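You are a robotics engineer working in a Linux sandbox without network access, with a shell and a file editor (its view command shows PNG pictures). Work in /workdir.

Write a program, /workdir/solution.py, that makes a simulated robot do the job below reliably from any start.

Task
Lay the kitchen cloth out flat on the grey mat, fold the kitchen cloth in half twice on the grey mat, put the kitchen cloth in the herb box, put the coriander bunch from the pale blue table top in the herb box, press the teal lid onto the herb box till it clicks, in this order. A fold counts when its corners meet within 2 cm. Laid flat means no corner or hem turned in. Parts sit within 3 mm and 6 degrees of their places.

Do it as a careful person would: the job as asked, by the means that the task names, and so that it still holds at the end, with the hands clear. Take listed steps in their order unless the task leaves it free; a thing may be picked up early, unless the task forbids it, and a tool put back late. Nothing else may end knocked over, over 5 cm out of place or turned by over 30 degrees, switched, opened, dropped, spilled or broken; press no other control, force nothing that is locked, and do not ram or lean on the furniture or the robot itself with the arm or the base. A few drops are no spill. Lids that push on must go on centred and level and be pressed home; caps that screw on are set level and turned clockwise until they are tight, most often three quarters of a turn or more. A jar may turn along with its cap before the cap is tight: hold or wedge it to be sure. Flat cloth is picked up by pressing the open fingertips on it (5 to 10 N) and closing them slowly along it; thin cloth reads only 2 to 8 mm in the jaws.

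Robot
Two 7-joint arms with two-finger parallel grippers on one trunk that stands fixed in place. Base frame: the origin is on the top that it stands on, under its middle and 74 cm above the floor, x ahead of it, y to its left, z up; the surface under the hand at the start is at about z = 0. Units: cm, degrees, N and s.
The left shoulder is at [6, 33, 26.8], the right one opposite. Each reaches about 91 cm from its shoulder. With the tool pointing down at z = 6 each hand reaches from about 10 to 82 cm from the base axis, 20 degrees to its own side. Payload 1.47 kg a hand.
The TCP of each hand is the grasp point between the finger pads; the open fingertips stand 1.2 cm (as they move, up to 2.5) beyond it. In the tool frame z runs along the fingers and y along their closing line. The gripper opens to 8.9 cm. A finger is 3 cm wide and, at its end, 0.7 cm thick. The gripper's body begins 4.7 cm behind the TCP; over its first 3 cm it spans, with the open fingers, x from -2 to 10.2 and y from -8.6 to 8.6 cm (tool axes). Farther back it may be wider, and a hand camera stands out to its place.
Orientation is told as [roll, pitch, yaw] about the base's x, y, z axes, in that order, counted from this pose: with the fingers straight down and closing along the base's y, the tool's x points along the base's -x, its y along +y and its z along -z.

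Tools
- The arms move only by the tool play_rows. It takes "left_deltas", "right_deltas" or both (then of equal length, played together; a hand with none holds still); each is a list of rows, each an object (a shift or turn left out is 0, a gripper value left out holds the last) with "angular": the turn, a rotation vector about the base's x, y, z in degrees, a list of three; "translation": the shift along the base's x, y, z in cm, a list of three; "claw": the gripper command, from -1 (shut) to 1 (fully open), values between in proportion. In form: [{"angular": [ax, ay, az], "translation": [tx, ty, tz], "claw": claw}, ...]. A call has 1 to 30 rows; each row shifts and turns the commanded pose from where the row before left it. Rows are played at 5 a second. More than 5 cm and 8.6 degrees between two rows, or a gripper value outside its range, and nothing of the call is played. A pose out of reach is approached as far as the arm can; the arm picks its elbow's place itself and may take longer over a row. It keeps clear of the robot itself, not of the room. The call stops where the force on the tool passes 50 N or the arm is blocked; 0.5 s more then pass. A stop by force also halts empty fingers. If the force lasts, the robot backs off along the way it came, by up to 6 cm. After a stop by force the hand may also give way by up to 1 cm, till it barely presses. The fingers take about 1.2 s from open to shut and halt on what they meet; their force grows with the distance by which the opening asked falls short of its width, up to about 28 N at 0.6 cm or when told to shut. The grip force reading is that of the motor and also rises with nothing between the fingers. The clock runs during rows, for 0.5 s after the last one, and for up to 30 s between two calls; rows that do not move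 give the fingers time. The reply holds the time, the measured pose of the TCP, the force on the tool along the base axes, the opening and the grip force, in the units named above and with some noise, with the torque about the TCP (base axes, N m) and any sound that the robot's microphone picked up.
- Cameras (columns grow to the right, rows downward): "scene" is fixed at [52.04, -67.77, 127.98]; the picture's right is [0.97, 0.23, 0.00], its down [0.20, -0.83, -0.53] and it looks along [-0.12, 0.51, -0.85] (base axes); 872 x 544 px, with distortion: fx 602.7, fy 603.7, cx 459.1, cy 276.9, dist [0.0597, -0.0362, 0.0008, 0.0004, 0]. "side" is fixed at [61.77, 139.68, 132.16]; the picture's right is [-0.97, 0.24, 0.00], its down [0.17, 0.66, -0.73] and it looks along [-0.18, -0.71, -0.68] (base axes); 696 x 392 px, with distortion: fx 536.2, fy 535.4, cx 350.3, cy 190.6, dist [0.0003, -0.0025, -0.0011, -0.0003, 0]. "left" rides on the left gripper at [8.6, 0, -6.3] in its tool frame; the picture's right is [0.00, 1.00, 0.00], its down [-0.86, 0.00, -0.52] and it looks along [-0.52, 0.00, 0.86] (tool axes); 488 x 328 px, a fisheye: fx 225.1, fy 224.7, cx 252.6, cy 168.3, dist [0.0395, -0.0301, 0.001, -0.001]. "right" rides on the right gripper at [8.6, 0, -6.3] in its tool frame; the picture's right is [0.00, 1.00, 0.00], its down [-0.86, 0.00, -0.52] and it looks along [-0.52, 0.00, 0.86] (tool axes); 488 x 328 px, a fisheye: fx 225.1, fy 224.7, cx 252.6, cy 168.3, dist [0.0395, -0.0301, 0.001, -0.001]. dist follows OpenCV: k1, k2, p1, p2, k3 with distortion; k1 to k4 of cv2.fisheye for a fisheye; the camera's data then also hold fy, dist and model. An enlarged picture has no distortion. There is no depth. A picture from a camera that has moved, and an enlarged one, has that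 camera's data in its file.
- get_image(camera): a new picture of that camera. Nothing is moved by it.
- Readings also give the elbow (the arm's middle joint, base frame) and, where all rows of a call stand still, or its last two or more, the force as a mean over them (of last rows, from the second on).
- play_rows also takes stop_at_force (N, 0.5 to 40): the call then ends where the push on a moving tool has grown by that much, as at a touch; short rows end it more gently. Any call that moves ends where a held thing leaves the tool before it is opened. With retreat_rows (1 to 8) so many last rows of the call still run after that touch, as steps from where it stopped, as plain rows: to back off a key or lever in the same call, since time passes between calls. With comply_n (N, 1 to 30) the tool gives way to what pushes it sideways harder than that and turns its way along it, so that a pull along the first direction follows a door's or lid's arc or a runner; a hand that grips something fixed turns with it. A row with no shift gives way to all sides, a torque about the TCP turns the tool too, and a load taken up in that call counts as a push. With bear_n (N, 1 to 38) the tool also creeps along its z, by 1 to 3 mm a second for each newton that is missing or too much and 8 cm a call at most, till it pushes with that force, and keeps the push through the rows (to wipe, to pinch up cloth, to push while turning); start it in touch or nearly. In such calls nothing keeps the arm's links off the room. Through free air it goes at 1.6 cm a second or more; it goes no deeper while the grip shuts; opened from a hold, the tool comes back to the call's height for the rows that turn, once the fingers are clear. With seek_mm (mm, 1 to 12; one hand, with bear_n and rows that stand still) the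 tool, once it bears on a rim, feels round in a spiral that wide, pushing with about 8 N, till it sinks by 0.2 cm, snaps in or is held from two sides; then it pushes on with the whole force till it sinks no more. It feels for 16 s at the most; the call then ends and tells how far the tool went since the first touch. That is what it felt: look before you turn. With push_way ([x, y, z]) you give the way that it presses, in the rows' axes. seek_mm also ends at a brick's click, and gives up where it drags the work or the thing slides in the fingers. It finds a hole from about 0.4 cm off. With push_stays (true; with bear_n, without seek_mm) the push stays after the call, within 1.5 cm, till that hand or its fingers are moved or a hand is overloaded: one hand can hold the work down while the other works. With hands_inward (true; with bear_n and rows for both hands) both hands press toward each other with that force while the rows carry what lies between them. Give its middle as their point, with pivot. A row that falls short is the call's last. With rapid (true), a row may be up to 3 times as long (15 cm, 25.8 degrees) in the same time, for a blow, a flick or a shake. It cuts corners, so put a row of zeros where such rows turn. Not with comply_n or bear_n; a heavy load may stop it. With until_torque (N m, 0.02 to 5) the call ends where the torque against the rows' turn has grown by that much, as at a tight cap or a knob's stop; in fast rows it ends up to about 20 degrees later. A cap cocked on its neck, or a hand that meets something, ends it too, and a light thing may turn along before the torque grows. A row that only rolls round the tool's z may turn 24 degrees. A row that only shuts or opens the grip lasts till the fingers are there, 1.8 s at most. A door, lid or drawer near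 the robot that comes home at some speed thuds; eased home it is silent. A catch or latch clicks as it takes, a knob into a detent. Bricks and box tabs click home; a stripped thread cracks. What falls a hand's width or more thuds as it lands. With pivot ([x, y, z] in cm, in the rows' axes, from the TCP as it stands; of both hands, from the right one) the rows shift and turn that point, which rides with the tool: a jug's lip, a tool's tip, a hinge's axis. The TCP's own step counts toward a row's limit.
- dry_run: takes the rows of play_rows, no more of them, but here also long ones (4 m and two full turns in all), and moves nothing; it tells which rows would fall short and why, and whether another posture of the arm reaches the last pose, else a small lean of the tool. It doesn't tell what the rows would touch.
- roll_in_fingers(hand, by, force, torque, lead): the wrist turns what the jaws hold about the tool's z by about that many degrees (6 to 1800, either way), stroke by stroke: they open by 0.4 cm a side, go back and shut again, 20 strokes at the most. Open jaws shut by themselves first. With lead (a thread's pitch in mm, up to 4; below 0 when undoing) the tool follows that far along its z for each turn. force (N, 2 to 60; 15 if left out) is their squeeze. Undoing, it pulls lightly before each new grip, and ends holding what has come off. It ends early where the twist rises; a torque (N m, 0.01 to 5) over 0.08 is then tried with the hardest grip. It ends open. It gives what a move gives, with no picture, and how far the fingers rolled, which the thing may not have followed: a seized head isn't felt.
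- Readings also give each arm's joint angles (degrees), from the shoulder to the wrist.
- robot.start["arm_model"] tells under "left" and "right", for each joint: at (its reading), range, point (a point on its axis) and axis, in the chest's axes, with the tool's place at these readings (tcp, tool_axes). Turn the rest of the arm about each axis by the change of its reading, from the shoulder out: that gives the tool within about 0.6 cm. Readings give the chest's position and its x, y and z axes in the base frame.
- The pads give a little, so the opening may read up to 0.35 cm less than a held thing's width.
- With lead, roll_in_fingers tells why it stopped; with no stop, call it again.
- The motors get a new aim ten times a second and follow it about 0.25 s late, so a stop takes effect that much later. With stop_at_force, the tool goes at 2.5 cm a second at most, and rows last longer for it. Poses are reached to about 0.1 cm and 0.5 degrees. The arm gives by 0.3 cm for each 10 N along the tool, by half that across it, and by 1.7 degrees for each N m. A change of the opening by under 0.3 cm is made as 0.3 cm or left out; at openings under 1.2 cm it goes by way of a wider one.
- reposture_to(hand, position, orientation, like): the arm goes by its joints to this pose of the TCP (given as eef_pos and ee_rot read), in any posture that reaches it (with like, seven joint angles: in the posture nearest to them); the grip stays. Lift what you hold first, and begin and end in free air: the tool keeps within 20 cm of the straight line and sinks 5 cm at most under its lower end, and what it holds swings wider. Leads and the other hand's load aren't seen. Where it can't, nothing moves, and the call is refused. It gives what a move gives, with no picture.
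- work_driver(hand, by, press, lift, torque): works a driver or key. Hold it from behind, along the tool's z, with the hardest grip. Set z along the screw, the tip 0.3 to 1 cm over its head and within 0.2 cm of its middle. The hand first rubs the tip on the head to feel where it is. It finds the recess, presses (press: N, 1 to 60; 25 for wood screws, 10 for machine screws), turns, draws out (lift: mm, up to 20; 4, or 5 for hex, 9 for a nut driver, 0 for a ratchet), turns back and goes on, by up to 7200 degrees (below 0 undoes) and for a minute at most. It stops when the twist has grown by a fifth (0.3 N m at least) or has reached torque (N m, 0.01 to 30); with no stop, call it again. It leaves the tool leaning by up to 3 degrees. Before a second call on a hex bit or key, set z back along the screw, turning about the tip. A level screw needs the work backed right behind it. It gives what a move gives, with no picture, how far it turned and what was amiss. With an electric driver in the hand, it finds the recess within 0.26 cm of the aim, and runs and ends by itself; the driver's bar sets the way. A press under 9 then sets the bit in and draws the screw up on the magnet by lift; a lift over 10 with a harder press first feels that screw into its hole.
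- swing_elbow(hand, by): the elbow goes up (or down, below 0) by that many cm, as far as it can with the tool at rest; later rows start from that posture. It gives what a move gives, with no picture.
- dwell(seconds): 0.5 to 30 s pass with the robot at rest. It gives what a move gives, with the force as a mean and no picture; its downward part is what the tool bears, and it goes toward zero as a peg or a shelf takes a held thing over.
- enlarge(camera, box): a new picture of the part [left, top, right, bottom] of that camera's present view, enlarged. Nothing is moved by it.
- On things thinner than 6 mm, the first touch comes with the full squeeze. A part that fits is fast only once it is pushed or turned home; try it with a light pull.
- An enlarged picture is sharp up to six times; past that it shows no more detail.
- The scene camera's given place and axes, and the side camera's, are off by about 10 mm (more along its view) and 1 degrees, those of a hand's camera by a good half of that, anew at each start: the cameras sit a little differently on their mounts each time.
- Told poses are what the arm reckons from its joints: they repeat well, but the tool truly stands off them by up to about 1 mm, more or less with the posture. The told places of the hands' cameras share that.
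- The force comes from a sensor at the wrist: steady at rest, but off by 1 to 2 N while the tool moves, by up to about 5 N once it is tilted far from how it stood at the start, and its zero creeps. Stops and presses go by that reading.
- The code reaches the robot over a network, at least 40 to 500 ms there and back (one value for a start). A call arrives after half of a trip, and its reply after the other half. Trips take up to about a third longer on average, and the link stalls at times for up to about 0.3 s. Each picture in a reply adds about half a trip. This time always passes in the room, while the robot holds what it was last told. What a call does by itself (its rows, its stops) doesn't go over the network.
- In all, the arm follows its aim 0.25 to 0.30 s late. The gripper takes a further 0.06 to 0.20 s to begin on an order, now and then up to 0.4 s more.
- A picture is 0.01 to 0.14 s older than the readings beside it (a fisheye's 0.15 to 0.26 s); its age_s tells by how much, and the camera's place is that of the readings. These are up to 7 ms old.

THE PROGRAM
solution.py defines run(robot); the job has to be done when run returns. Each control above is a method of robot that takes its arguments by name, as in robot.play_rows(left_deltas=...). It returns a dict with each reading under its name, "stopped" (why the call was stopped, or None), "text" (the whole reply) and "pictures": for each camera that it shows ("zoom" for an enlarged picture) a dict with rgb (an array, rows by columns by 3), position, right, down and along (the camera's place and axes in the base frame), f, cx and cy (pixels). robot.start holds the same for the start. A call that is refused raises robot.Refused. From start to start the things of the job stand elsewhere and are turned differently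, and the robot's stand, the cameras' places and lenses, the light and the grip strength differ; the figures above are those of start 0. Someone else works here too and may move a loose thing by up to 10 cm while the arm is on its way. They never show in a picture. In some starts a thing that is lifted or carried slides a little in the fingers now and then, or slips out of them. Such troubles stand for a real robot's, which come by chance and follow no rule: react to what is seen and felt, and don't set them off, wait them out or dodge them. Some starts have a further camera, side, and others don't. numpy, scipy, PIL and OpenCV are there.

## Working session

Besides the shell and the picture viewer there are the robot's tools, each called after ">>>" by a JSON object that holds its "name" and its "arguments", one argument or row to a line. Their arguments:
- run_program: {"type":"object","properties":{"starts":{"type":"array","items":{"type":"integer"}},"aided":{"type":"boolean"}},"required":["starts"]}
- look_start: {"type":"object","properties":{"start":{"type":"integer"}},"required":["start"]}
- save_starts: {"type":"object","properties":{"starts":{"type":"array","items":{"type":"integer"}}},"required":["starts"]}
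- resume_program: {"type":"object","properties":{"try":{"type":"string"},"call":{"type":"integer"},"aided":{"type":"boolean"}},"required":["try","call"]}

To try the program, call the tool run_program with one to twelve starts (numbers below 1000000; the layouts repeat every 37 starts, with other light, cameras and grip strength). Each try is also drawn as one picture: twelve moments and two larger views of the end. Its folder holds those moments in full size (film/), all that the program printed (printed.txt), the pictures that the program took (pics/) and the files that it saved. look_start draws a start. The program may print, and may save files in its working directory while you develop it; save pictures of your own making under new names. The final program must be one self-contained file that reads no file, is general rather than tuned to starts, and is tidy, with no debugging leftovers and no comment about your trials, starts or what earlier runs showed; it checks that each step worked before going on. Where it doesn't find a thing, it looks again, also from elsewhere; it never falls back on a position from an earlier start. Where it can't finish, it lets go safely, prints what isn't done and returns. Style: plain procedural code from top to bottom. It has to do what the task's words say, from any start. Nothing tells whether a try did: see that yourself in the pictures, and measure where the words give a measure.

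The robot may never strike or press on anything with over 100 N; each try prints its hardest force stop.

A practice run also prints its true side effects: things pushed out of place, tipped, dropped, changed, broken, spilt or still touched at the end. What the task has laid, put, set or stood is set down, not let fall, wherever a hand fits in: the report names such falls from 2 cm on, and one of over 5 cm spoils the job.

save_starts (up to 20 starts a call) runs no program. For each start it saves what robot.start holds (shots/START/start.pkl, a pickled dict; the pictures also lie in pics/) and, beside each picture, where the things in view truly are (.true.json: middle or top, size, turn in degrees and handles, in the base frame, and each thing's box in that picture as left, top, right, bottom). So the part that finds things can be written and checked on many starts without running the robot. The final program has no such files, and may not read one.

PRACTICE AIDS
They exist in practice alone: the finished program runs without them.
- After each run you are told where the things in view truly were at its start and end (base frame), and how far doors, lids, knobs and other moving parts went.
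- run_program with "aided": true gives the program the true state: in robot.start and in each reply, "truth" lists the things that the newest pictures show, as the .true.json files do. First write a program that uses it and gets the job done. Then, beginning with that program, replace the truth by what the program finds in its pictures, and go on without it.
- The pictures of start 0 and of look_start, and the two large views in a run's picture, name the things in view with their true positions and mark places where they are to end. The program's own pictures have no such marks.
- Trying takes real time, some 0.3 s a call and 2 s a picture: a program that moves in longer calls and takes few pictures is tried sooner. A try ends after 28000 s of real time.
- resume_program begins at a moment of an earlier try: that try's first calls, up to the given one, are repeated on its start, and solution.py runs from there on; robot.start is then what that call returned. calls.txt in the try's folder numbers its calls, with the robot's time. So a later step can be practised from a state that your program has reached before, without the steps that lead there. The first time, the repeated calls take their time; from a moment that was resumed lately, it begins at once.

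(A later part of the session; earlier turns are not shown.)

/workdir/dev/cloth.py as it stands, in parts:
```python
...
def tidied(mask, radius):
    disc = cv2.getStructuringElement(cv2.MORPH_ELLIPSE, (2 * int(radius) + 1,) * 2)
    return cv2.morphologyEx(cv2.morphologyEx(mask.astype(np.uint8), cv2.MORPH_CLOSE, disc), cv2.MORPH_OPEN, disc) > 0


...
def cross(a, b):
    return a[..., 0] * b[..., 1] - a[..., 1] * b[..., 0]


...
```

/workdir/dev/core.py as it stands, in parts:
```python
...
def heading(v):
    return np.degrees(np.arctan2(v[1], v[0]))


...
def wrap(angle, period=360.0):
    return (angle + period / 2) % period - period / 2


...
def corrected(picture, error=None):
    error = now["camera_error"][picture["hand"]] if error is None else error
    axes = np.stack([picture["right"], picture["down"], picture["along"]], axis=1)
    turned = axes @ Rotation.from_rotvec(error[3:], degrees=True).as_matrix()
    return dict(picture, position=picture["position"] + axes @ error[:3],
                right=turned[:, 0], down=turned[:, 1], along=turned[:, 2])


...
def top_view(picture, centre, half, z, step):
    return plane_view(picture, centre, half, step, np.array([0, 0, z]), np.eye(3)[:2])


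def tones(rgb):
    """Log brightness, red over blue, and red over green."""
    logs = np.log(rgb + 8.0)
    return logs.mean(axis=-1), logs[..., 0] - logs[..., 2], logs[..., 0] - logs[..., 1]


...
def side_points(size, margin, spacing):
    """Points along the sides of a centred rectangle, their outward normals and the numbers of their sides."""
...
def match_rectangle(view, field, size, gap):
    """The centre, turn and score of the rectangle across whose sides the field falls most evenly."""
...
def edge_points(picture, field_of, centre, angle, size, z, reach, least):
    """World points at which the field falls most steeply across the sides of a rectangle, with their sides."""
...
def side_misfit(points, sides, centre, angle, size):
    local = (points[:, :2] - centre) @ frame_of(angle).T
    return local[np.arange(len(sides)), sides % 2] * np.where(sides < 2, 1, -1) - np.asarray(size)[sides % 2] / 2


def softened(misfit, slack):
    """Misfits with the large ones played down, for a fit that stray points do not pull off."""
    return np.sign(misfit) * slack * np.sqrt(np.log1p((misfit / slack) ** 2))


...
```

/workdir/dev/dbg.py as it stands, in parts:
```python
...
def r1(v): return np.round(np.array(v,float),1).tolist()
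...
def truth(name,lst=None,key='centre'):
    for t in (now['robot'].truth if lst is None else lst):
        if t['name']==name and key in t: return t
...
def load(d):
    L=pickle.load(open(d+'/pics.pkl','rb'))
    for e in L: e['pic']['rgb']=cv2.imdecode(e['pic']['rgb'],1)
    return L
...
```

```bash
cd /workdir; python3 - <<'E'
import json,glob
for f in sorted(glob.glob('shots/0/pics/*scene*.true.json')):
    for t in json.load(open(f)) if isinstance(json.load(open(f)),list) else json.load(open(f)).get('things',[]): print(t)
E
ls runs | tail -30; cat dev/show.py dev/shapes.py; nproc; tail -n 40 runs/125_start0/log.txt | cut -c1-260
```

```text
{'name': 'kitchen cloth', 'centre': [22.4, 43.4, 2.2], 'corners': [[11.0, 45.9, 0.1], [18.7, 34.4, 0.1], [28.3, 35.7, 0.5], [26.7, 52.4, 1.1]], 'top_z': 6.4, 'own_corners': [[18.7, 34.4, 0.1], [26.0, 35.6, 0.1], [20.3, 49.4, 0.1], [11.0, 45.9, 0.1]], 'lies_open': 0.24, 'box': [409, 147, 472, 176]}
{'name': 'grey mat', 'top': [36.4, 8.0, 0.3], 'size': [39.0, 35.0], 'yaw': -90.0}
{'name': 'herb box', 'top': [46.2, -27.1, 0.4], 'size': [22.0, 17.0], 'yaw': -82.0}
{'name': 'coriander bunch', 'centre': [10.9, -16.0, 1.7], 'size': [16.4, 4.7, 3.4], 'yaw': -116.0, 'tilt': 0, 'foot_top_z': [0.0, 3.4], 'box': [298, 321, 361, 386]}
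{'name': 'herb box', 'centre': [46.2, -27.1, 3.5], 'size': [22.6, 17.6, 7.0], 'yaw': -82.0, 'tilt': 0, 'foot_top_z': [0.0, 7.0], 'box': [425, 370, 518, 492]}
{'name': 'herb box lid', 'centre': [55.4, 43.7, 1.8], 'size': [23.0, 18.0, 3.6], 'yaw': 127.0, 'tilt': 0, 'foot_top_z': [0.0, 3.6], 'box': [516, 155, 611, 233]}
{'name': 'rack post', 'centre': [40.4, -45.0, 10.1], 'size': [1.5, 1.5, 19.0], 'yaw': -90.0, 'tilt': 0, 'foot_top_z': [0.6, 19.6], 'box': [417, 489, 428, 516]}
{'name': 'rack post', 'centre': [34.4, -45.0, 10.1], 'size': [1.5, 1.5, 19.0], 'yaw': -90.0, 'tilt': 0, 'foot_top_z': [0.6, 19.6], 'box': [384, 481, 399, 509]}
{'name': 'rack post', 'centre': [28.4, -45.0, 10.1], 'size': [1.5, 1.5, 19.0], 'yaw': -90.0, 'tilt': 0, 'foot_top_z': [0.6, 19.6], 'box': [351, 473, 370, 501]}
107_start5
108_start5
109_start5
110_start5
111_start5
112_start5
113_start5
114_start5
115_start5
116_start5
117_start5
118_start5
119_start5
120_start5
121_start5
122_start5
123_start5
124_start5
125_start0
125_start1
125_start15
125_start16
125_start19
125_start2
125_start28
125_start3
125_start5
125_start6
125_start7
125_start8
import sys; sys.path.insert(0,'/workdir/dev')
from dbg import *
import glob
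# show.py runprefix tags(comma) cols height
pre,tags,cols,H=sys.argv[1],sys.argv[2].split(','),int(sys.argv[3]),int(sys.argv[4])
starts=sys.argv[5].split(',') if len(sys.argv)>5 else None
ims=[]
for d in sorted(sum([glob.glob(f'/workdir/runs/{q}_start*') for q in pre.split('+')],[]),key=lambda d:(int(d.split('start')[-1].split('_')[0]),d)):
    if starts and d.split('start')[-1] not in starts: continue
    if not os.path.exists(d+'/pics.pkl'): continue
    for e in load(d):
        if 'all' in tags or e['tag'] in tags:
            im=np.ascontiguousarray(e['pic']['rgb'][:,:,::-1]); s=H/im.shape[0]
            im=cv2.resize(im,None,fx=s,fy=s,interpolation=cv2.INTER_AREA if s<1 else cv2.INTER_CUBIC)[:H]
            c=truth('kitchen cloth',e['truth'] or [])
            if c:
                for k,p in enumerate(project(e['pic'],c['own_corners'])*s):
                    if np.abs(p).max()<5000: cv2.circle(im,(int(p[0]),int(p[1])),4,(255,0,0),1)
            cv2.putText(im,f"{d.split('start')[-1]} {e['tag']} {e['n']}",(3,14),0,0.45,(0,255,255),1,cv2.LINE_AA); ims.append(im)
rows=[np.hstack(ims[i:i+cols]) for i in range(0,len(ims),cols)]
W=max(r.shape[1] for r in rows)
cv2.imwrite('/tmp/m.png',np.vstack([np.pad(r,((0,0),(0,W-r.shape[1]),(0,0))) for r in rows]))
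import sys,glob,cv2,numpy as np
# shapes.py run H [starts] [slice]
pre,H=sys.argv[1],int(sys.argv[2]); st=sys.argv[3].split(',') if len(sys.argv)>3 and sys.argv[3] else None
sl=eval('slice(%s)'%sys.argv[4]) if len(sys.argv)>4 else slice(0,7)
rows=[]
for d in sorted(sum([glob.glob(f'/workdir/runs/{q}_start*') for q in pre.split('+')],[]),key=lambda d:int(d.split('start')[-1])):
    if st and d.split('start')[-1] not in st: continue
    ims=[cv2.resize(cv2.imread(f),(H,H),interpolation=cv2.INTER_AREA) for f in sorted(glob.glob(d+'/shape*.png'))[sl]]
    if ims: rows.append(np.hstack(ims))
W=max(r.shape[1] for r in rows)
rows=[np.pad(r,((0,0),(0,W-r.shape[1]),(0,0))) for r in rows]
k=max(1,1900//W); rows+=[rows[0]*0]*(-len(rows)%k)
cv2.imwrite('/tmp/m.png',np.vstack([np.hstack(rows[i:i+k]) for i in range(0,len(rows),k)]))
2
123 enlarge w603 right box
124 play_rows w605 t280.8 
     l n1 [36.0, 44.2, 33.0] [0, 0, -180] F[-0.4, -0.2, 0.2] w8.83 q[-24, -31, 2, 128, 1, 82, -22] e54.7
     cloth [[40.8, 8.6, 1.1], [40.5, 8.4, 0.9], [40.8, 8.2, 0.7], [39.7, 9.3, 0.4]] 0.25 top3.5
125 play_rows w608 t284.7 
     r n12 [40.4, 21.5, 5.3] [0, 0, -150] F[0.0, 0.0, 0.6] w8.87 q[40, 48, 25, 80, -22, 57, 40] e42.71
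     cloth [[40.8, 8.6, 1.1], [40.5, 8.4, 0.9], [40.8, 8.2, 0.7], [39.7, 9.3, 0.4]] 0.25 top3.5
126 play_rows w610 t286.1 
     r n3 [40.4, 21.6, 1.8] [0, 0, -150] F[0.0, -0.4, 3.9] w8.87 q[41, 52, 24, 79, -23, 54, 40] e41.1
     cloth [[40.8, 8.6, 1.1], [40.6, 8.4, 0.9], [40.8, 8.2, 0.7], [39.7, 9.3, 0.4]] 0.25 top3.5
127 play_rows w613 t287.2 bear_n=10
     r n2 [40.4, 21.6, 1.7] [1, 0, -150] F[-0.3, -2.1, 7.7] w8.91 q[42, 52, 23, 79, -23, 54, 41] e41.1
     cloth [[40.8, 8.6, 1.1], [40.6, 8.5, 0.9], [40.8, 8.2, 0.8], [39.7, 9.4, 0.4]] 0.25 top3.5
128 play_rows w626 t289.9 bear_n=10
     r n7 [42.6, 18.4, 2.8] [-1, 1, -150] F[-3.1, 0.9, 19.3] w3.12 q[36, 48, 24, 86, -22, 51, 37] e43.08
     cloth [[41.5, 8.7, 1.2], [41.2, 8.5, 1.0], [41.5, 8.3, 0.9], [40.4, 9.1, 0.4]] 0.16 top4.7
HANG [[-1.1, -9.7, -1.6], [-1.4, -9.9, -1.8], [-1.1, -10.1, -1.9], [-2.2, -9.3, -2.4]] [3.12]
NOTE p 3.12
129 play_rows w658 t296.4 
     r n25 [47.1, -34.5, 19.0] [1, -1, -172] F[-0.1, 0.5, 0.4] w0.61 q[-4, -8, 2, 132, -1, 56, -9] e56.6
     cloth [[39.8, -38.1, 10.0], [40.0, -37.9, 9.5], [40.6, -37.0, 8.3], [41.6, -36.4, 7.6]] 0.06 top21.4
130 dwell w666 t298.2 seconds=1
     cloth [[39.8, -37.9, 9.9], [40.1, -37.7, 9.5], [40.5, -36.5, 8.2], [41.6, -35.9, 7.6]] 0.06 top21.4
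HANG [[-7.3, -3.4, -9.1], [-7.0, -3.2, -9.5], [-6.6, -2.0, -10.8], [-5.5, -1.4, -11.4]] [0.61]
131 play_rows w682 t301.9 
     r n11 [46.3, -27.1, 4.5] [0, 0, -172] F[0.1, 0.1, 0.5] w0.61 q[1, 8, 7, 142, -1, 30, 1] e54.99
     cloth [[40.1, -35.6, 0.9], [40.3, -35.6, 0.8], [40.7, -34.8, 0.5], [40.9, -33.3, 0.5]] 0.16 top6.9
132 play_rows w689 t303.6 
     r n5 [45.8, -24.7, 3.3] [0, 0, -172] F[0.1, 0.1, 0.4] w5.53 q[4, 10, 7, 142, -3, 28, 6] e54.7
     cloth [[40.1, -35.6, 1.0], [40.3, -35.6, 0.8], [40.7, -34.8, 0.5], [40.9, -33.3, 0.5]] 0.21 top4.4
133 play_rows w692 t304.7 
     r n2 [45.7, -24.6, 11.4] [0, 0, -172] F[-0.6, 0.7, 0.1] w5.53 q[4, -2, 8, 140, 0, 42, 4] e56.3
     cloth [[40.1, -35.6, 1.0], [40.3, -35.6, 0.8], [40.7, -34.8, 0.5], [40.9, -33.3, 0.5]] 0.21 top4.5
== box
134 play_rows w693 t306.6 
     l n5 [36.0, 44.1, 33.0] [0, 0, -180] F[-0.3, -0.2, 0.3] w8.83 q[-23, -31, 2, 129, 1, 82, -22] e54.62
     r n5 [39.6, -27.2, 29.7] [0, 15, 180] F[-0.3, 0.2, 0.5] w8.87 q[1, -40, 8, 144, 4, 61, 7] e52.61
     cloth [[40.1, -35.6, 1.0], [40.3, -35.6, 0.8], [40.7, -34.8, 0.5], [40.9, -33.3, 0.5]] 0.21 top4.5
135 enlarge w695 right box
NOTE BOX spread 2.5 2.4 [[-0.4, -0.8, 0.3], [-0.2, -0.8, 0.1], [0.2, 0.0, -0.2], [0.4, 1.5, -0.2]] 4.5 [0.0, 0.0]
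```

View /workdir/start0/pics/000_scene.png

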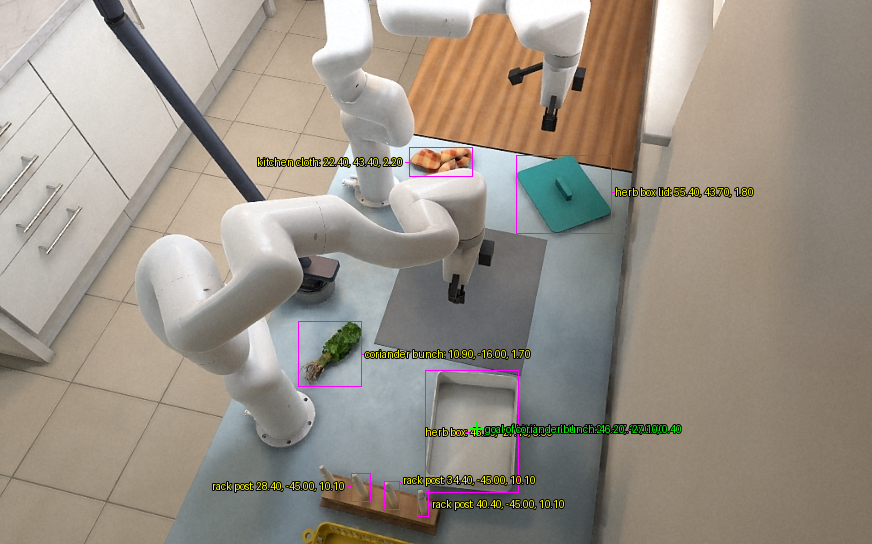

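```bash
cd /workdir; python3 dev/show.py 097 box 8 230; cp /tmp/m.png /tmp/m1.png; python3 dev/show.py 097 bunch,lid 9 180;  cp /tmp/m.png /tmp/m2.png; python3 -c "
import cv2
for f in '12': print(cv2.imread('/tmp/m%s.png'%f).shape)"
```

```text
(1150, 1840, 3)
(1440, 1796, 3)
```

View /tmp/m1.png

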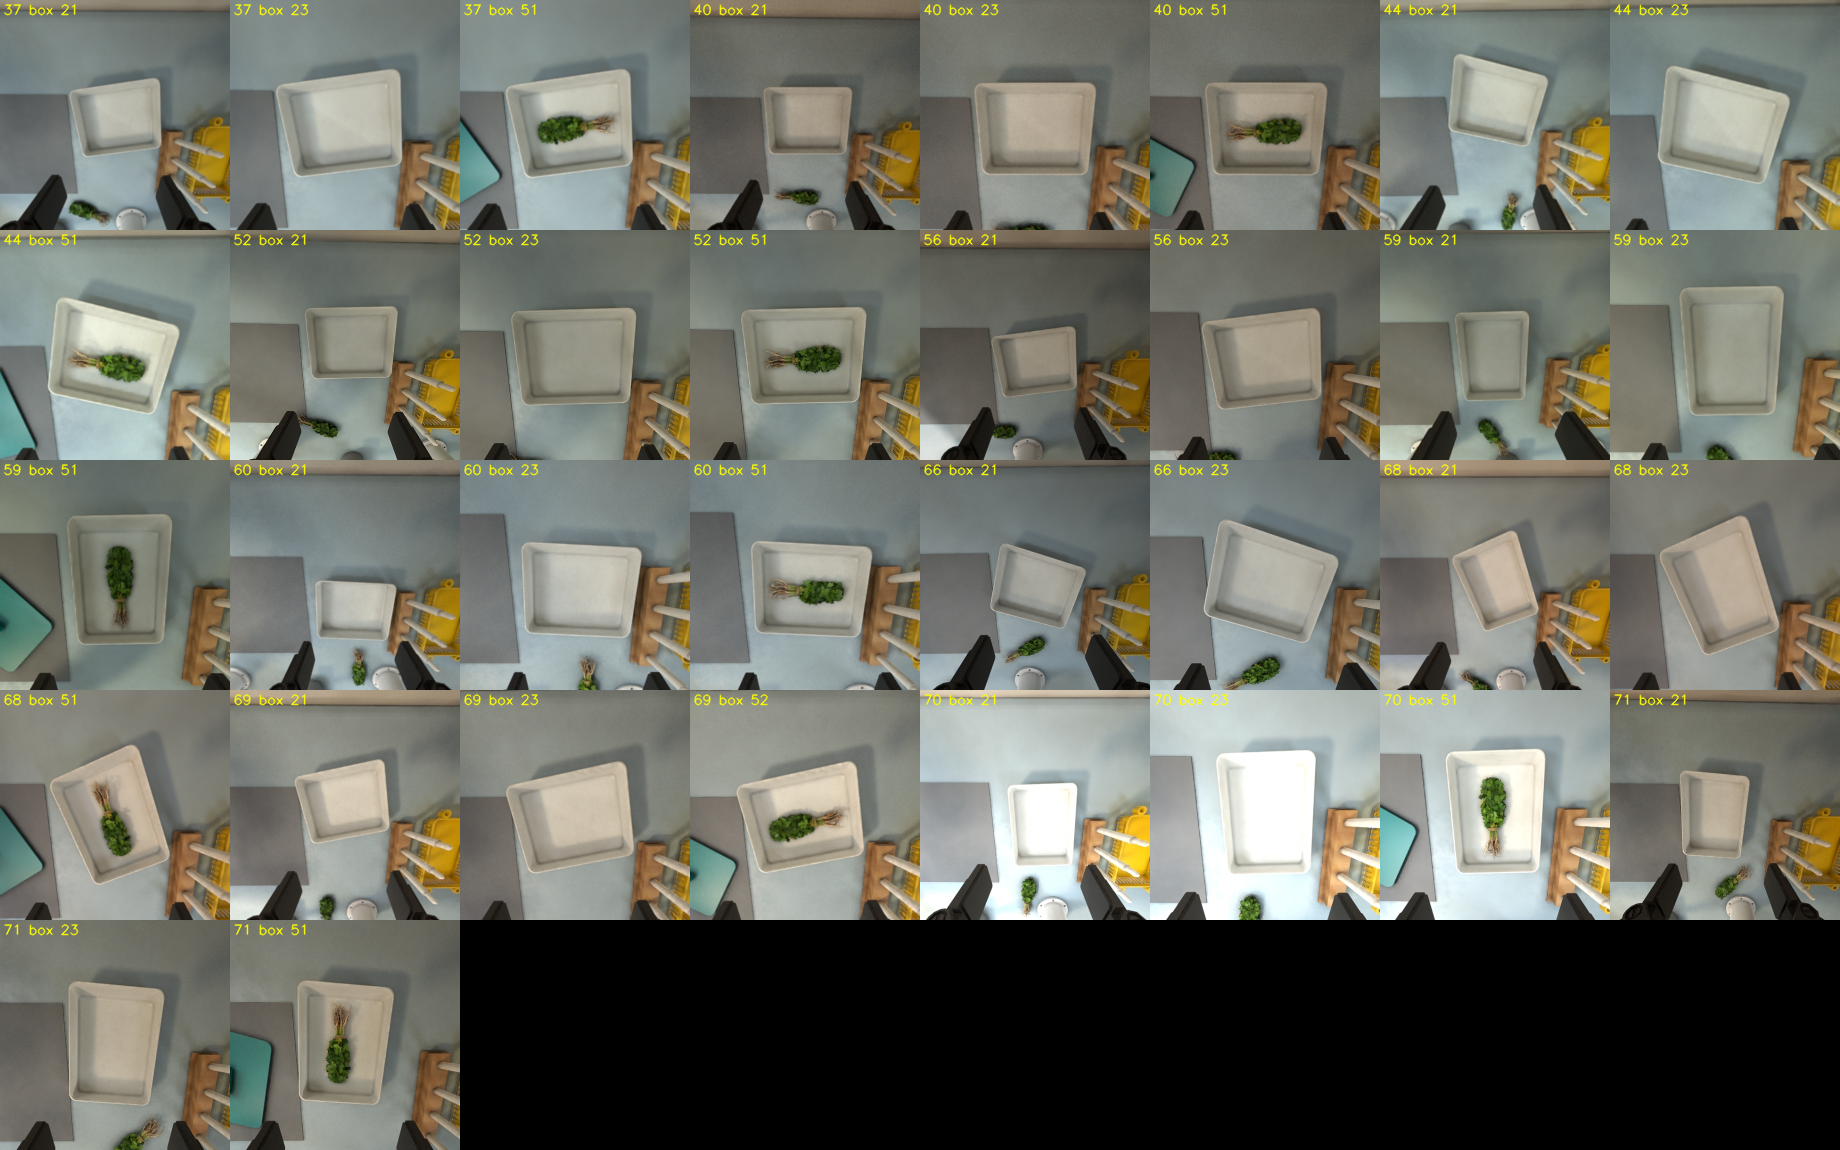

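View /tmp/m2.png

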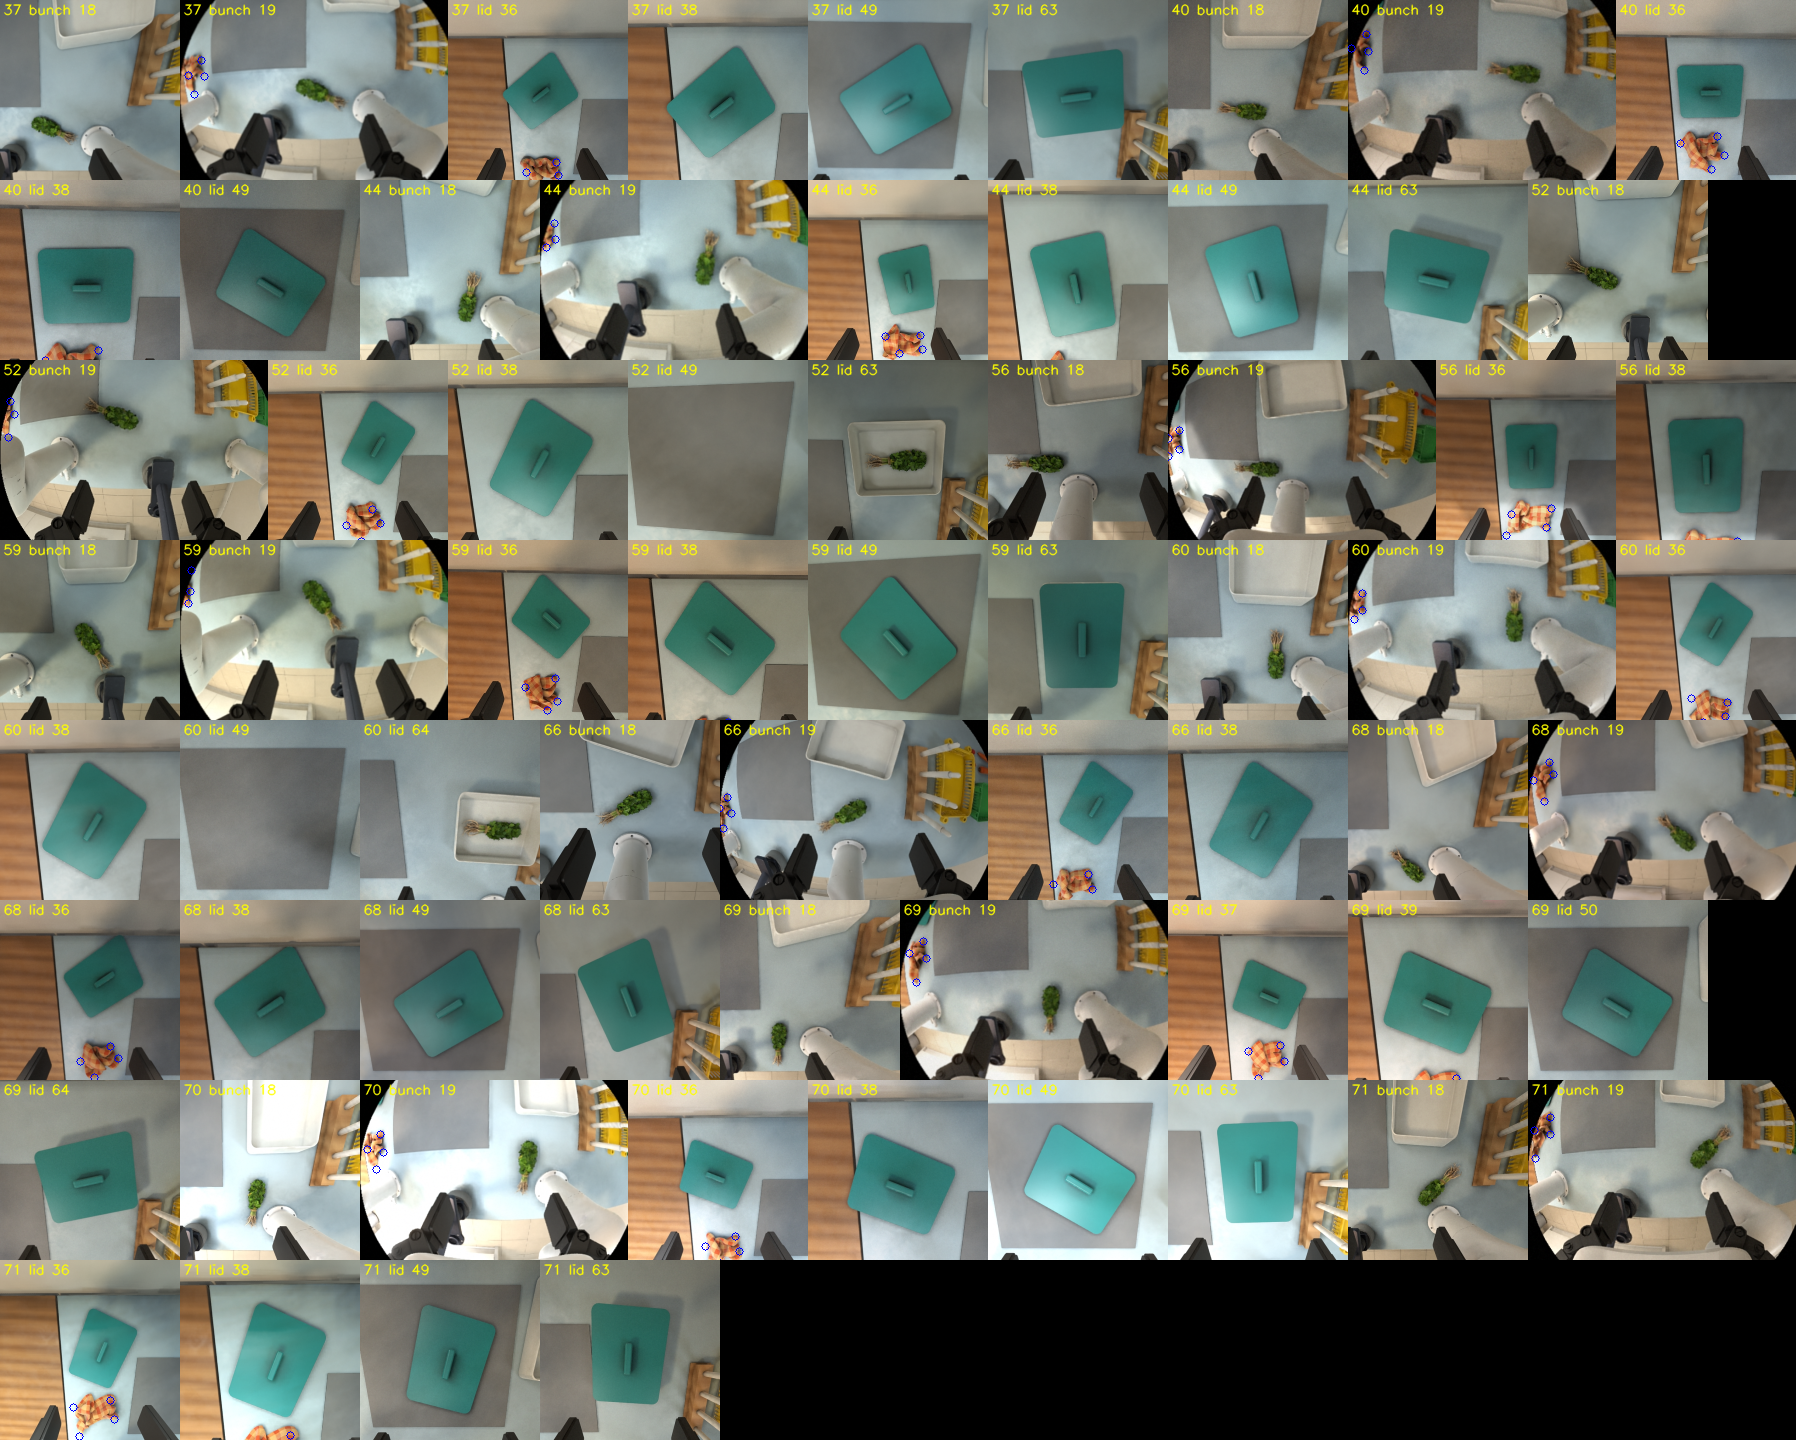

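```bash
cd /workdir/dev; cat > sight.py <<'E'
from folds import *

BOX_SIZE = (22.6, 17.6)
BOX_Z = 7.0
LID_SIZE = (23.0, 18.0)
LID_Z = 1.4
BUNCH_Z = 1.9


def box_field(rgb):
    """High on the cream rim of the box and low on what lies around it."""
    light, warm, _ = tones(rgb)
    return (light + np.where(warm < 0.35, 1.5 * warm, 1.05 - 1.5 * warm)) / 0.2


def lid_field(rgb):
    return np.clip(-tones(rgb)[2], 0.0, 0.7) / 0.3


def find_rectangle(picture, guess, half, field_of, size, z):
    """The rectangle of this size whose edges lie at height z, or None if the picture does not show all four of them."""
    view = top_view(picture, guess, half, z, 0.4)
    centre, angle, score = match_rectangle(view, cv2.GaussianBlur(field_of(view["rgb"]), (0, 0), 0.6), size, 0.6)
    values = np.r_[centre, angle, 1.0]
    for reach in (1.0, 0.6):
        points, sides = edge_points(picture, field_of, values[:2], values[2], values[3] * np.array(size), z, reach, 0.25)
        if np.bincount(sides, minlength=4).min() < 6:
            return None
        fit = optimize.least_squares(
            lambda v: softened(side_misfit(points, sides, v[:2], v[2], v[3] * np.array(size)), 0.08), values, x_scale="jac")
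        values = fit.x
    support = np.sum(np.abs(fit.fun) < 0.12) / len(side_points(size, 2.5, 0.5)[0])
    return {"centre": values[:2], "angle": values[2], "scale": values[3], "score": score, "support": support}


def find_bunch(picture, guess, half, z=BUNCH_Z):
    """The coriander's middle and the way from its roots to its leaves, or None."""
    view = top_view(picture, guess, half, z, 0.15)
    light, warm, red = tones(cv2.GaussianBlur(view["rgb"], (0, 0), 1.0))
    labels, count = ndimage.label(tidied(view["seen"] & (warm - red > 0.4) & (red < -0.05) & (warm > 0.1), 3))
    found = []
    for index in range(1, count + 1):
        leaves = view["xy"][labels == index]
        middle = leaves.mean(axis=0)
        _, spread, axes = np.linalg.svd(leaves - middle, full_matrices=False)
        along, across = np.moveaxis((view["xy"] - middle) @ axes.T, -1, 0)
        roots = [np.mean(np.clip(warm[(np.abs(across) < 1.2) & (np.abs(along + 8 * sign) < 2.5)], 0, 0.6)) for sign in (1, -1)]
        way = axes[0] * (1 if roots[0] > roots[1] else -1)
        found.append((len(leaves) * 0.15 ** 2, spread / np.sqrt(len(leaves)), middle, way, roots, np.max((leaves - middle) @ way)))
    return found
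E
cat > vtest.py <<'E'
from dbg import *
from sight import *
import glob,sys
for d in sorted(glob.glob('/workdir/runs/097_start*'))+sorted(glob.glob('/workdir/runs/125_start*')):
    out=[]
    for e in load(d):
        if e['tag'] not in sys.argv[1:]: continue
        p=dict(e['pic'],hand=e['camera']); p=corrected(p,e['err'][e['camera']])
        name={'box':'herb box','lid':'herb box lid','bunch':'coriander bunch'}[e['tag']]
        t=truth(name,e['truth'] or [])
        if not t: continue
        c=np.array(t['centre'][:2])
        if e['tag']=='bunch':
            for a,s,m,w,r,top in find_bunch(p,c+[3,-4],26):
                if a>8: out.append('A%.0f %s along %.1f across %.1f ang %.0f roots %s top %.1f'%(a,r1(s),(m-c)@w,cross(m-c,w),wrap(heading(w)-t['yaw']),np.round(r,2),top))
            continue
        t0=time.time()
        r=find_rectangle(p,c+[3,-4],20,*((box_field,BOX_SIZE,7.0) if e['tag']=='box' else (lid_field,LID_SIZE,t['centre'][2]-.4)))
        out.append('None' if r is None else '%s %.1f s%.3f sc%.2f su%.2f'%(np.round(r['centre']-c,2),wrap(r['angle']-t['yaw'],180),r['scale'],r['score'],r['support']))
    if out: print(d[-7:],' | '.join(out))
E
python3 vtest.py box; python3 vtest.py lid; python3 vtest.py bunch
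```

```text
start37 [-0.03 -0.07] -0.2 s1.010 sc0.87 su1.00 | [-0.07 -0.06] -0.3 s1.008 sc0.83 su1.00 | [-0.05 -0.04] -0.3 s1.008 sc0.77 su1.00
start40 [ 0.1  -0.28] -0.4 s1.013 sc0.90 su1.00 | [ 0.07 -0.29] -0.3 s1.010 sc0.95 su1.00 | [ 0.08 -0.3 ] -0.4 s1.010 sc0.92 su1.00
start44 [ 0.02 -0.16] 0.1 s1.012 sc0.99 su1.00 | [ 0.08 -0.16] 0.1 s1.008 sc0.99 su1.00 | [-0.05 -0.14] 0.2 s1.008 sc0.93 su1.00
start52 [-0.1   0.19] 0.2 s1.001 sc0.89 su1.00 | [-0.13  0.18] 0.2 s1.000 sc0.87 su1.00 | [-0.11  0.19] 0.1 s1.000 sc0.88 su1.00
start56 [ 0.07 -0.26] 0.3 s1.008 sc0.94 su1.00 | [-0.01 -0.24] 0.3 s1.004 sc0.95 su1.00
start59 [-0.22  0.07] 0.5 s0.999 sc0.84 su1.00 | [-0.31 -0.19] -0.1 s0.993 sc0.80 su0.97 | [-0.32 -0.08] -0.1 s0.998 sc0.71 su1.00
start60 [-0.04 -0.21] 0.5 s1.010 sc0.88 su0.99 | [-0.49 -0.25] 0.4 s1.003 sc0.89 su1.00 | [-0.27 -0.16] 0.4 s1.006 sc0.92 su1.00
start66 [0.23 0.21] 0.1 s1.008 sc0.83 su1.00 | [-0.15  0.06] -0.1 s1.002 sc0.87 su1.00
start68 [-0.08 -0.26] 0.3 s1.007 sc0.96 su1.00 | [-0.1  -0.26] 0.1 s1.007 sc0.95 su1.00 | [-0.09 -0.33] 0.1 s1.006 sc0.90 su1.00
start69 [-0.04 -0.07] -0.3 s1.006 sc0.99 su1.00 | [-0.09 -0.07] -0.3 s1.004 sc0.99 su1.00 | [-0.12 -0.08] -0.3 s1.005 sc0.95 su1.00
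start70 None | [-0.12 -0.27] 0.0 s1.001 sc0.63 su0.94 | [ 0.04 -0.15] 0.0 s1.004 sc0.74 su1.00
start71 [0.03 0.2 ] 0.0 s1.003 sc0.94 su1.00 | [-0.21  0.29] 0.3 s1.000 sc0.94 su1.00 | [-0.19  0.31] 0.2 s1.001 sc0.89 su1.00
_start0 [0.  0.2] -0.1 s1.006 sc0.90 su1.00 | [-0.04  0.17] -0.0 s1.005 sc0.90 su1.00
start19 [-0.11 -0.11] 0.2 s1.009 sc0.85 su1.00 | [-0.13 -0.13] 0.3 s1.007 sc0.88 su1.00
_start3 [ 0.04 -0.17] -0.2 s1.009 sc0.88 su1.00
_start5 [ 0.12 -0.02] 0.0 s1.008 sc1.00 su1.00 | [ 0.06 -0.02] -0.0 s1.007 sc1.00 su1.00
_start8 [ 0.08 -0.05] 0.5 s1.007 sc0.98 su1.00 | [0.31 0.07] 0.7 s1.012 sc0.98 su1.00
start37 [0.16 0.03] -0.5 s0.992 sc0.99 su0.97 | [0.13 0.01] -0.5 s0.991 sc0.99 su0.97 | [ 0.05 -0.04] 0.1 s0.997 sc0.92 su0.97 | [ 0.07 -0.09] -0.2 s0.986 sc0.97 su0.97
start40 [0.06 0.07] 0.2 s0.992 sc1.00 su0.97 | [0.06 0.04] 0.1 s0.992 sc1.00 su0.97 | [ 0.08 -0.14] 0.0 s0.996 sc0.95 su0.97
start44 [ 0.06 -0.04] -0.5 s0.989 sc0.98 su0.97 | [-0.  -0.1] -0.5 s0.990 sc0.95 su0.97 | [ 0.04 -0.17] 0.1 s0.995 sc0.99 su0.97 | [ 0.03 -0.25] 0.4 s0.987 sc0.98 su0.97
start52 [0.   0.21] 0.4 s0.987 sc1.00 su0.97 | [-0.04  0.12] 0.3 s0.988 sc0.95 su0.97 | None | None
start56 [ 0.08 -0.03] 0.2 s0.987 sc1.00 su0.97 | [ 0.02 -0.09] 0.3 s0.989 sc1.00 su0.97
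start59 [-0.08  0.04] 0.5 s0.984 sc1.00 su0.97 | [-0.17 -0.15] 0.3 s0.983 sc0.99 su0.97 | [-0.3  -0.11] 0.0 s0.986 sc1.00 su0.97 | [-0.49 -0.05] -0.1 s0.975 sc0.97 su0.95
start60 [0.2  0.04] 0.4 s0.990 sc1.00 su0.97 | [ 0.18 -0.19] 0.2 s0.986 sc1.00 su0.97 | None | None
start66 [0.21 0.09] -0.0 s0.994 sc1.00 su0.97 | [0.07 0.08] -0.0 s0.993 sc1.00 su0.97
start68 [-0.01 -0.04] 0.0 s0.988 sc1.00 su0.97 | [ 0.   -0.11] -0.0 s0.989 sc1.00 su0.97 | [ 0.02 -0.31] 0.3 s0.993 sc0.97 su0.97 | [-0.02 -0.25] 0.0 s0.985 sc1.00 su0.97
start69 [-0.02 -0.13] 0.0 s0.985 sc1.00 su0.97 | [-0.03 -0.19] -0.0 s0.986 sc0.99 su0.97 | [-0.06 -0.13] -0.2 s0.992 sc1.00 su0.97 | [-0.05 -0.1 ] 0.4 s0.984 sc0.99 su0.97
start70 [ 0.14 -0.05] 0.3 s0.986 sc1.00 su0.97 | [ 0.21 -0.06] 0.2 s0.993 sc1.00 su0.97 | [ 0.11 -0.23] -0.1 s0.993 sc0.97 su0.97 | [-0.05 -0.22] 0.0 s0.985 sc1.00 su0.97
start71 [-0.02  0.17] -0.3 s0.987 sc1.00 su0.97 | [-0.04  0.07] -0.4 s0.988 sc1.00 su0.97 | [-0.03  0.2 ] 0.1 s0.989 sc1.00 su0.97 | [-0.05  0.19] 0.2 s0.983 sc0.99 su0.97
start37 A46 [2.6, 1.4] along 2.9 across 0.3 ang -177 roots [0.4 0. ] top 5.0 | A43 [2.6, 1.3] along 3.0 across 0.3 ang -177 roots [0.37 0.  ] top 4.9
start40 A44 [2.6, 1.4] along 3.4 across -0.1 ang -178 roots [0.02 0.5 ] top 4.9 | A43 [2.6, 1.3] along 3.3 across -0.1 ang -178 roots [0.01 0.49] top 4.9
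start44 A46 [2.6, 1.4] along 3.0 across -0.1 ang -177 roots [0.   0.44] top 4.9 | A44 [2.6, 1.4] along 2.8 across -0.0 ang -177 roots [0.   0.41] top 4.9
start52 A46 [2.7, 1.4] along 2.9 across 0.2 ang -178 roots [0.01 0.5 ] top 5.0 | A44 [2.7, 1.3] along 2.8 across 0.2 ang -179 roots [0.49 0.01] top 5.0
start56 A41 [2.7, 1.3] along 3.5 across -0.6 ang 176 roots [0.   0.33] top 4.7 | A39 [2.6, 1.2] along 3.4 across -0.7 ang 176 roots [0.   0.31] top 4.8
start59 A45 [2.6, 1.4] along 2.6 across 0.0 ang -178 roots [0.5 0. ] top 5.0 | A45 [2.6, 1.4] along 2.8 across 0.1 ang -178 roots [0.49 0.  ] top 5.0
start60 A46 [2.6, 1.4] along 3.3 across -0.0 ang -176 roots [0.   0.45] top 4.9 | A43 [2.6, 1.4] along 3.1 across 0.0 ang -177 roots [0.   0.43] top 4.8
start66 A45 [2.7, 1.3] along 3.0 across 0.0 ang -179 roots [0.   0.39] top 5.0 | A43 [2.6, 1.3] along 2.9 across -0.1 ang -179 roots [0.   0.37] top 5.0
start68 A44 [2.6, 1.4] along 3.5 across -0.2 ang 180 roots [0.   0.51] top 4.8 | A43 [2.6, 1.3] along 3.3 across -0.2 ang 180 roots [0.   0.49] top 4.8
start69 A45 [2.7, 1.3] along 3.1 across 0.2 ang -180 roots [0.49 0.  ] top 5.0 | A42 [2.6, 1.3] along 3.1 across 0.1 ang -180 roots [0.48 0.  ] top 5.0
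start70 A45 [2.6, 1.4] along 2.9 across 0.4 ang 180 roots [0.38 0.  ] top 5.0 | A43 [2.6, 1.3] along 3.1 across 0.2 ang -180 roots [0.37 0.  ] top 5.0
start71 A48 [2.6, 1.5] along 3.2 across 0.3 ang -178 roots [0.   0.53] top 5.0 | A47 [2.6, 1.5] along 3.2 across 0.4 ang -177 roots [0.   0.51] top 5.0
```

```bash
cd /workdir; for s in 37 40 44 52 56 59 60 66 68 69 70 71; do echo $s $(grep NOTE runs/097_start$s/log.txt | sed 's/NOTE//; s/A call.*//' | cut -c1-110| tr '\n' ';' | cut -c1-620); done; grep -A22 "^40 " runs/097_start52/log.txt | cut -c1-200
```

```text
37 lean [-4.2, -14.4]; off [0.1, 0.0, -0.0, -0.1, -0.2, 0.4] [-0.7, 0.0, 3.9]; w 4.48; w 4.48 ([0.1, -0.6], 10.8, 14); z 4.87; plate 3.41; w 1.6; w 1.6; lid ([0.1, -0.1], 0.0, 10.4, 0) [0.1, -0.1, -0.0]; touch 10.7 right joints allow a turn about the tool's z of: [260.0, -80.0] | stopped in row 1 (right hand): t; 12 10.67 right joints allow a turn about the tool's z of: [260.0, -80.0]; 24 10.57 right joints allow a turn about the tool's z of: [260.0, -80.0] | heard: snap; 36 10.56 right joints allow a turn about the tool's z of: [260.0, -80.0]; end [0.0, 0.0] 8.1 0;
40 lean [-14.3, -10.9]; off [0.0, -0.0, 0.0, -0.1, -0.1, 0.0] [-0.1, 0.6, 0.5]; w 4.67; w 4.55 ([0.0, -0.1], 10.2, 14); z 4.68; plate 3.39; w 1.61; w 1.61; EXC Trouble('stopped in row 7 (right hand): the held thing left the tool; the commanded pose i;
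44 lean [-11.5, -24.4]; off [-0.1, -0.0, -0.0, -0.2, -0.4, 0.5] [-0.2, 1.1, 0.1]; w 4.37; w 4.37 ([0.1, 0.3], 9.7, 26); z 5.36; plate 3.36; w 1.61; w 1.61; lid ([-0.1, 0.0], 0.0, 10.1, 0) [-0.1, -0.0, -0.1]; touch 10.86 right joints allow a turn about the tool's z of: [230.0, -160.0] | stopped in row 1 (right hand):; 12 10.77 right joints allow a turn about the tool's z of: [230.0, -160.0]; 24 10.66 right joints allow a turn about the tool's z of: [230.0, -160.0] | heard: snap; 36 10.62 right joints allow a turn about the tool's z of: [230.0, -160.0]; end [0.0, 0.0] 8.1 0;
52 lean [0.0, 0.0]; off [-0.1, 0.1, 0.0, 0.2, 0.0, 0.0] [-0.3, 0.3, 2.1]; w 4.44; w 4.44 ([0.0, -0.2], 11.4, 0); z 3.27; plate 3.31; w 0.0; w 0.0; lid ([12.0, 69.4], 57.0, 1.8, 0) [0.1, -0.2, -0.2]; touch 8.32 right joints allow a turn about the tool's z of: [270.0, -110.0]; 12 6.12 right joints allow a turn about the tool's z of: [270.0, -120.0]; 24 6.05 right joints allow a turn about the tool's z of: [270.0, -120.0]; 36 6.01 right joints allow a turn about the tool's z of: [270.0, -120.0]; end [11.6, 69.2] 1.8 0;
56 lean [-11.6, -13.8]; off [0.1, 0.0, 0.2, -0.3, 0.3, 0.2] [1.7, -2.7, 6.5]; w 4.61; w 4.52 ([0.0, 0.1], 9.9, 15); z 4.4; plate 3.36; w 1.6; EXC Trouble('stopped in row 5 (left hand): the held thing left the tool; the commanded pose is;
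59 lean [0.0, 0.0]; off [-0.0, 0.1, 0.1, 0.2, -0.1, 0.3] [-1.2, 0.3, 1.8]; w 4.53; w 4.47 ([-0.2, 0.1], 11.3, 0); z 2.79; plate 3.21; w 1.6; w 1.73; lid ([-0.4, 0.0], 0.0, 10.3, 12) [0.1, 0.1, -0.1]; touch 10.86 right joints allow a turn about the tool's z of: [170.0, -210.0] | stopped in row 1 (right hand):; 12 10.82 right joints allow a turn about the tool's z of: [170.0, -210.0]; 24 10.69 right joints allow a turn about the tool's z of: [170.0, -210.0]; 36 10.16 right joints allow a turn about the tool's z of: [170.0, -210.0]; end [-0.5, -0.2] 8.5 2;
60 lean [-10.3, -20.6]; off [-0.1, -0.0, 0.0, -0.1, 0.2, -0.0] [-0.5, 0.2, 0.4]; w 4.52; w 4.08 ([0.2, 0.3], 9.5, 34); z 5.04; plate 3.32; w 0.0; w 0.0; lid ([13.7, 70.2], 63.0, 1.8, 0) [11.2, 62.2, -0.3]; touch 8.31 right joints allow a turn about the tool's z of: [230.0, -160.0] | stopped in row 15 (right hand):; 12 4.67 right joints allow a turn about the tool's z of: [280.0, -160.0]; 24 2.48 right joints allow a turn about the tool's z of: [280.0, -100.0] | stops so far: 1, the hardest at 50; 36 2.45 right joints allow a turn about the tool's z of: [280.0, -100.0] | stops so far: 2, the hardest at 55; end [15.7
66 lean [-20.9, -2.1]; off [0.0, 0.1, -0.0, 0.3, -0.1, -0.2] [-0.1, 0.7, 0.9]; w 4.65; w 4.65 ([0.0, 0.1], 10.3, 21); z 3.95; plate 3.3; w 1.61; EXC Trouble('stopped in row 7 (left hand): the held thing left the tool; the commanded pose is;
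68 lean [1.8, -21.9]; off [-0.0, -0.0, 0.0, -0.2, -0.4, -0.0] [0.3, 0.0, -0.2]; w 4.73; w 4.73 ([0.1, 0.0], 10.2, 22); z 4.34; plate 3.35; w 1.6; w 1.6; lid ([-0.1, -0.1], 0.0, 10.2, 0) [0.0, -0.0, 0.0]; touch 10.79 right joints allow a turn about the tool's z of: [180.0, -160.0] | stopped in row 1 (right hand):; 12 10.77 right joints allow a turn about the tool's z of: [180.0, -160.0]; 24 10.67 right joints allow a turn about the tool's z of: [180.0, -160.0] | heard: snap; 36 10.03 right joints allow a turn about the tool's z of: [180.0, -160.0]; end [0.0, 0.0] 8.1 0;
69 lean [0.1, -21.0]; off [0.0, -0.1, 0.0, -0.1, 0.0, -0.0] [-0.5, -0.1, -0.4]; w 4.63; w 4.63 ([0.0, -0.1], 10.3, 21); z 4.07; plate 3.35; w 1.6; w 1.6; lid ([0.0, 0.1], 0.0, 10.2, 0) [0.0, 0.0, 0.0]; touch 10.85 right joints allow a turn about the tool's z of: [260.0, -80.0] | stopped in row 1 (right hand): ; 12 10.81 right joints allow a turn about the tool's z of: [260.0, -80.0]; 24 10.69 right joints allow a turn about the tool's z of: [260.0, -80.0] | heard: snap; 36 10.43 right joints allow a turn about the tool's z of: [270.0, -80.0]; end [0.0, 0.0] 8.1 0;
70 lean [-15.3, -21.1]; off [0.0, -0.0, -0.0, 0.0, -0.2, -0.2] [0.1, 0.0, 0.1]; w 4.68; w 4.68 ([0.1, 0.1], 10.0, 26); z 4.13; plate 3.29; w 1.6; w 1.6; lid ([-0.1, 0.0], 0.0, 10.2, 0) [-0.1, -0.0, -0.1]; touch 10.74 right joints allow a turn about the tool's z of: [210.0, -190.0] | stopped in row 1 (right hand):; 12 10.72 right joints allow a turn about the tool's z of: [170.0, -190.0]; 24 10.62 right joints allow a turn about the tool's z of: [170.0, -180.0] | heard: snap; 36 10.06 right joints allow a turn about the tool's z of: [170.0, -180.0]; end [0.0, 0.0] 8.1 0;
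71 lean [-21.9, -7.1]; off [0.0, -0.0, 0.1, 0.2, -0.2, 0.3] [0.4, 0.1, -0.2]; w 4.59; w 4.4 ([0.2, -0.1], 9.8, 27); z 4.73; plate 3.34; w 1.6; w 1.6; lid ([-0.2, 0.0], 0.0, 10.2, 0) [-0.0, -0.1, -0.0]; touch 10.79 right joints allow a turn about the tool's z of: [160.0, -190.0] | stopped in row 1 (right hand):; 12 10.76 right joints allow a turn about the tool's z of: [160.0, -190.0]; 24 10.66 right joints allow a turn about the tool's z of: [150.0, -190.0] | heard: snap; 36 10.34 right joints allow a turn about the tool's z of: [150.0, -190.0]; end [0.0, 0.0] 8.1 0;
40 get_image w119 left near
41 play_rows w122 t76.9 stop_at_force=3
     l n2 [56.8, 67.5, 3.3] [0, 0, 150] F[0.7, 0.5, 0.7] w5.0 q[-46, 42, 15, 91, -14, 48, -56] e45.01
     STOP stopped in row 2 (left hand): the force on the tool changed by as much as was asked; the commanded pose now lies on the row's line, as far along as th
     stopped in row 2 (left hand): the force on the tool changed by as much as was asked; the commanded pose now lies on the row's line, as far along as the tool got
     cloth [[24.8, 63.5, 0.1], [32.1, 67.5, 0.1], [25.7, 79.1, 2.8], [14.5, 72.5, 0.1]] 0.27 top6.7
NOTE plate 3.31
42 play_rows w123 t77.7 
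     l n1 [56.6, 67.2, 4.2] [0, 0, 150] F[0.1, 0.3, -0.3] w5.0 q[-46, 41, 15, 92, -14, 49, -55] e45.6
     cloth [[24.8, 63.5, 0.1], [32.1, 67.5, 0.1], [25.7, 79.1, 2.8], [14.5, 72.5, 0.1]] 0.27 top6.7
43 play_rows w125 t80.2 
     l n1 [56.6, 67.3, 4.2] [0, 0, 150] F[0.0, 0.3, -0.1] w0.0 q[-46, 41, 15, 92, -14, 49, -55] e45.49
     cloth [[24.8, 63.5, 0.1], [32.1, 67.5, 0.1], [25.7, 79.1, 2.8], [14.5, 72.5, 0.1]] 0.27 top6.7
NOTE w 0.0
44 play_rows w129 t83.6 
     l n10 [36.4, 35.2, 5.0] [0, 0, 150] F[0.2, -0.1, -0.1] w0.0 q[-35, -12, 34, 162, 14, 28, -45] e56.39
     cloth [[24.8, 63.5, 0.1], [32.1, 67.5, 0.1], [25.7, 79.1, 2.8], [14.5, 72.5, 0.1]] 0.27 top6.7
45 play_rows w131 t85.8 stop_at_force=3
     l n1 [36.3, 35.1, 3.3] [0, 0, 150] F[0.4, 0.4, -0.1] w0.0 q[-37, -7, 36, 163, 10, 23, -41] e56.41
     cloth [[24.8, 63.5, 0.1], [32.1, 67.5, 0.1], [25.7, 79.1, 2.8], [14.5, 72.5, 0.1]] 0.27 top6.7
46 play_rows w133 t87.4 
     l n1 [36.3, 35.1, 3.3] [0, 0, 150] F[0.4, 0.5, 0.0] w5.0 q[-37, -7, 36, 163, 10, 23, -41] e56.41
     cloth [[24.8, 63.5, 0.1], [32.1, 67.5, 0.1], [25.7, 79.1, 2.8], [14.5, 72.5, 0.1]] 0.27 top6.7
```

```bash
cd /workdir; python3 dev/show.py 097 near,held 4 300 37,52,70
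```

```text
(no output)
```

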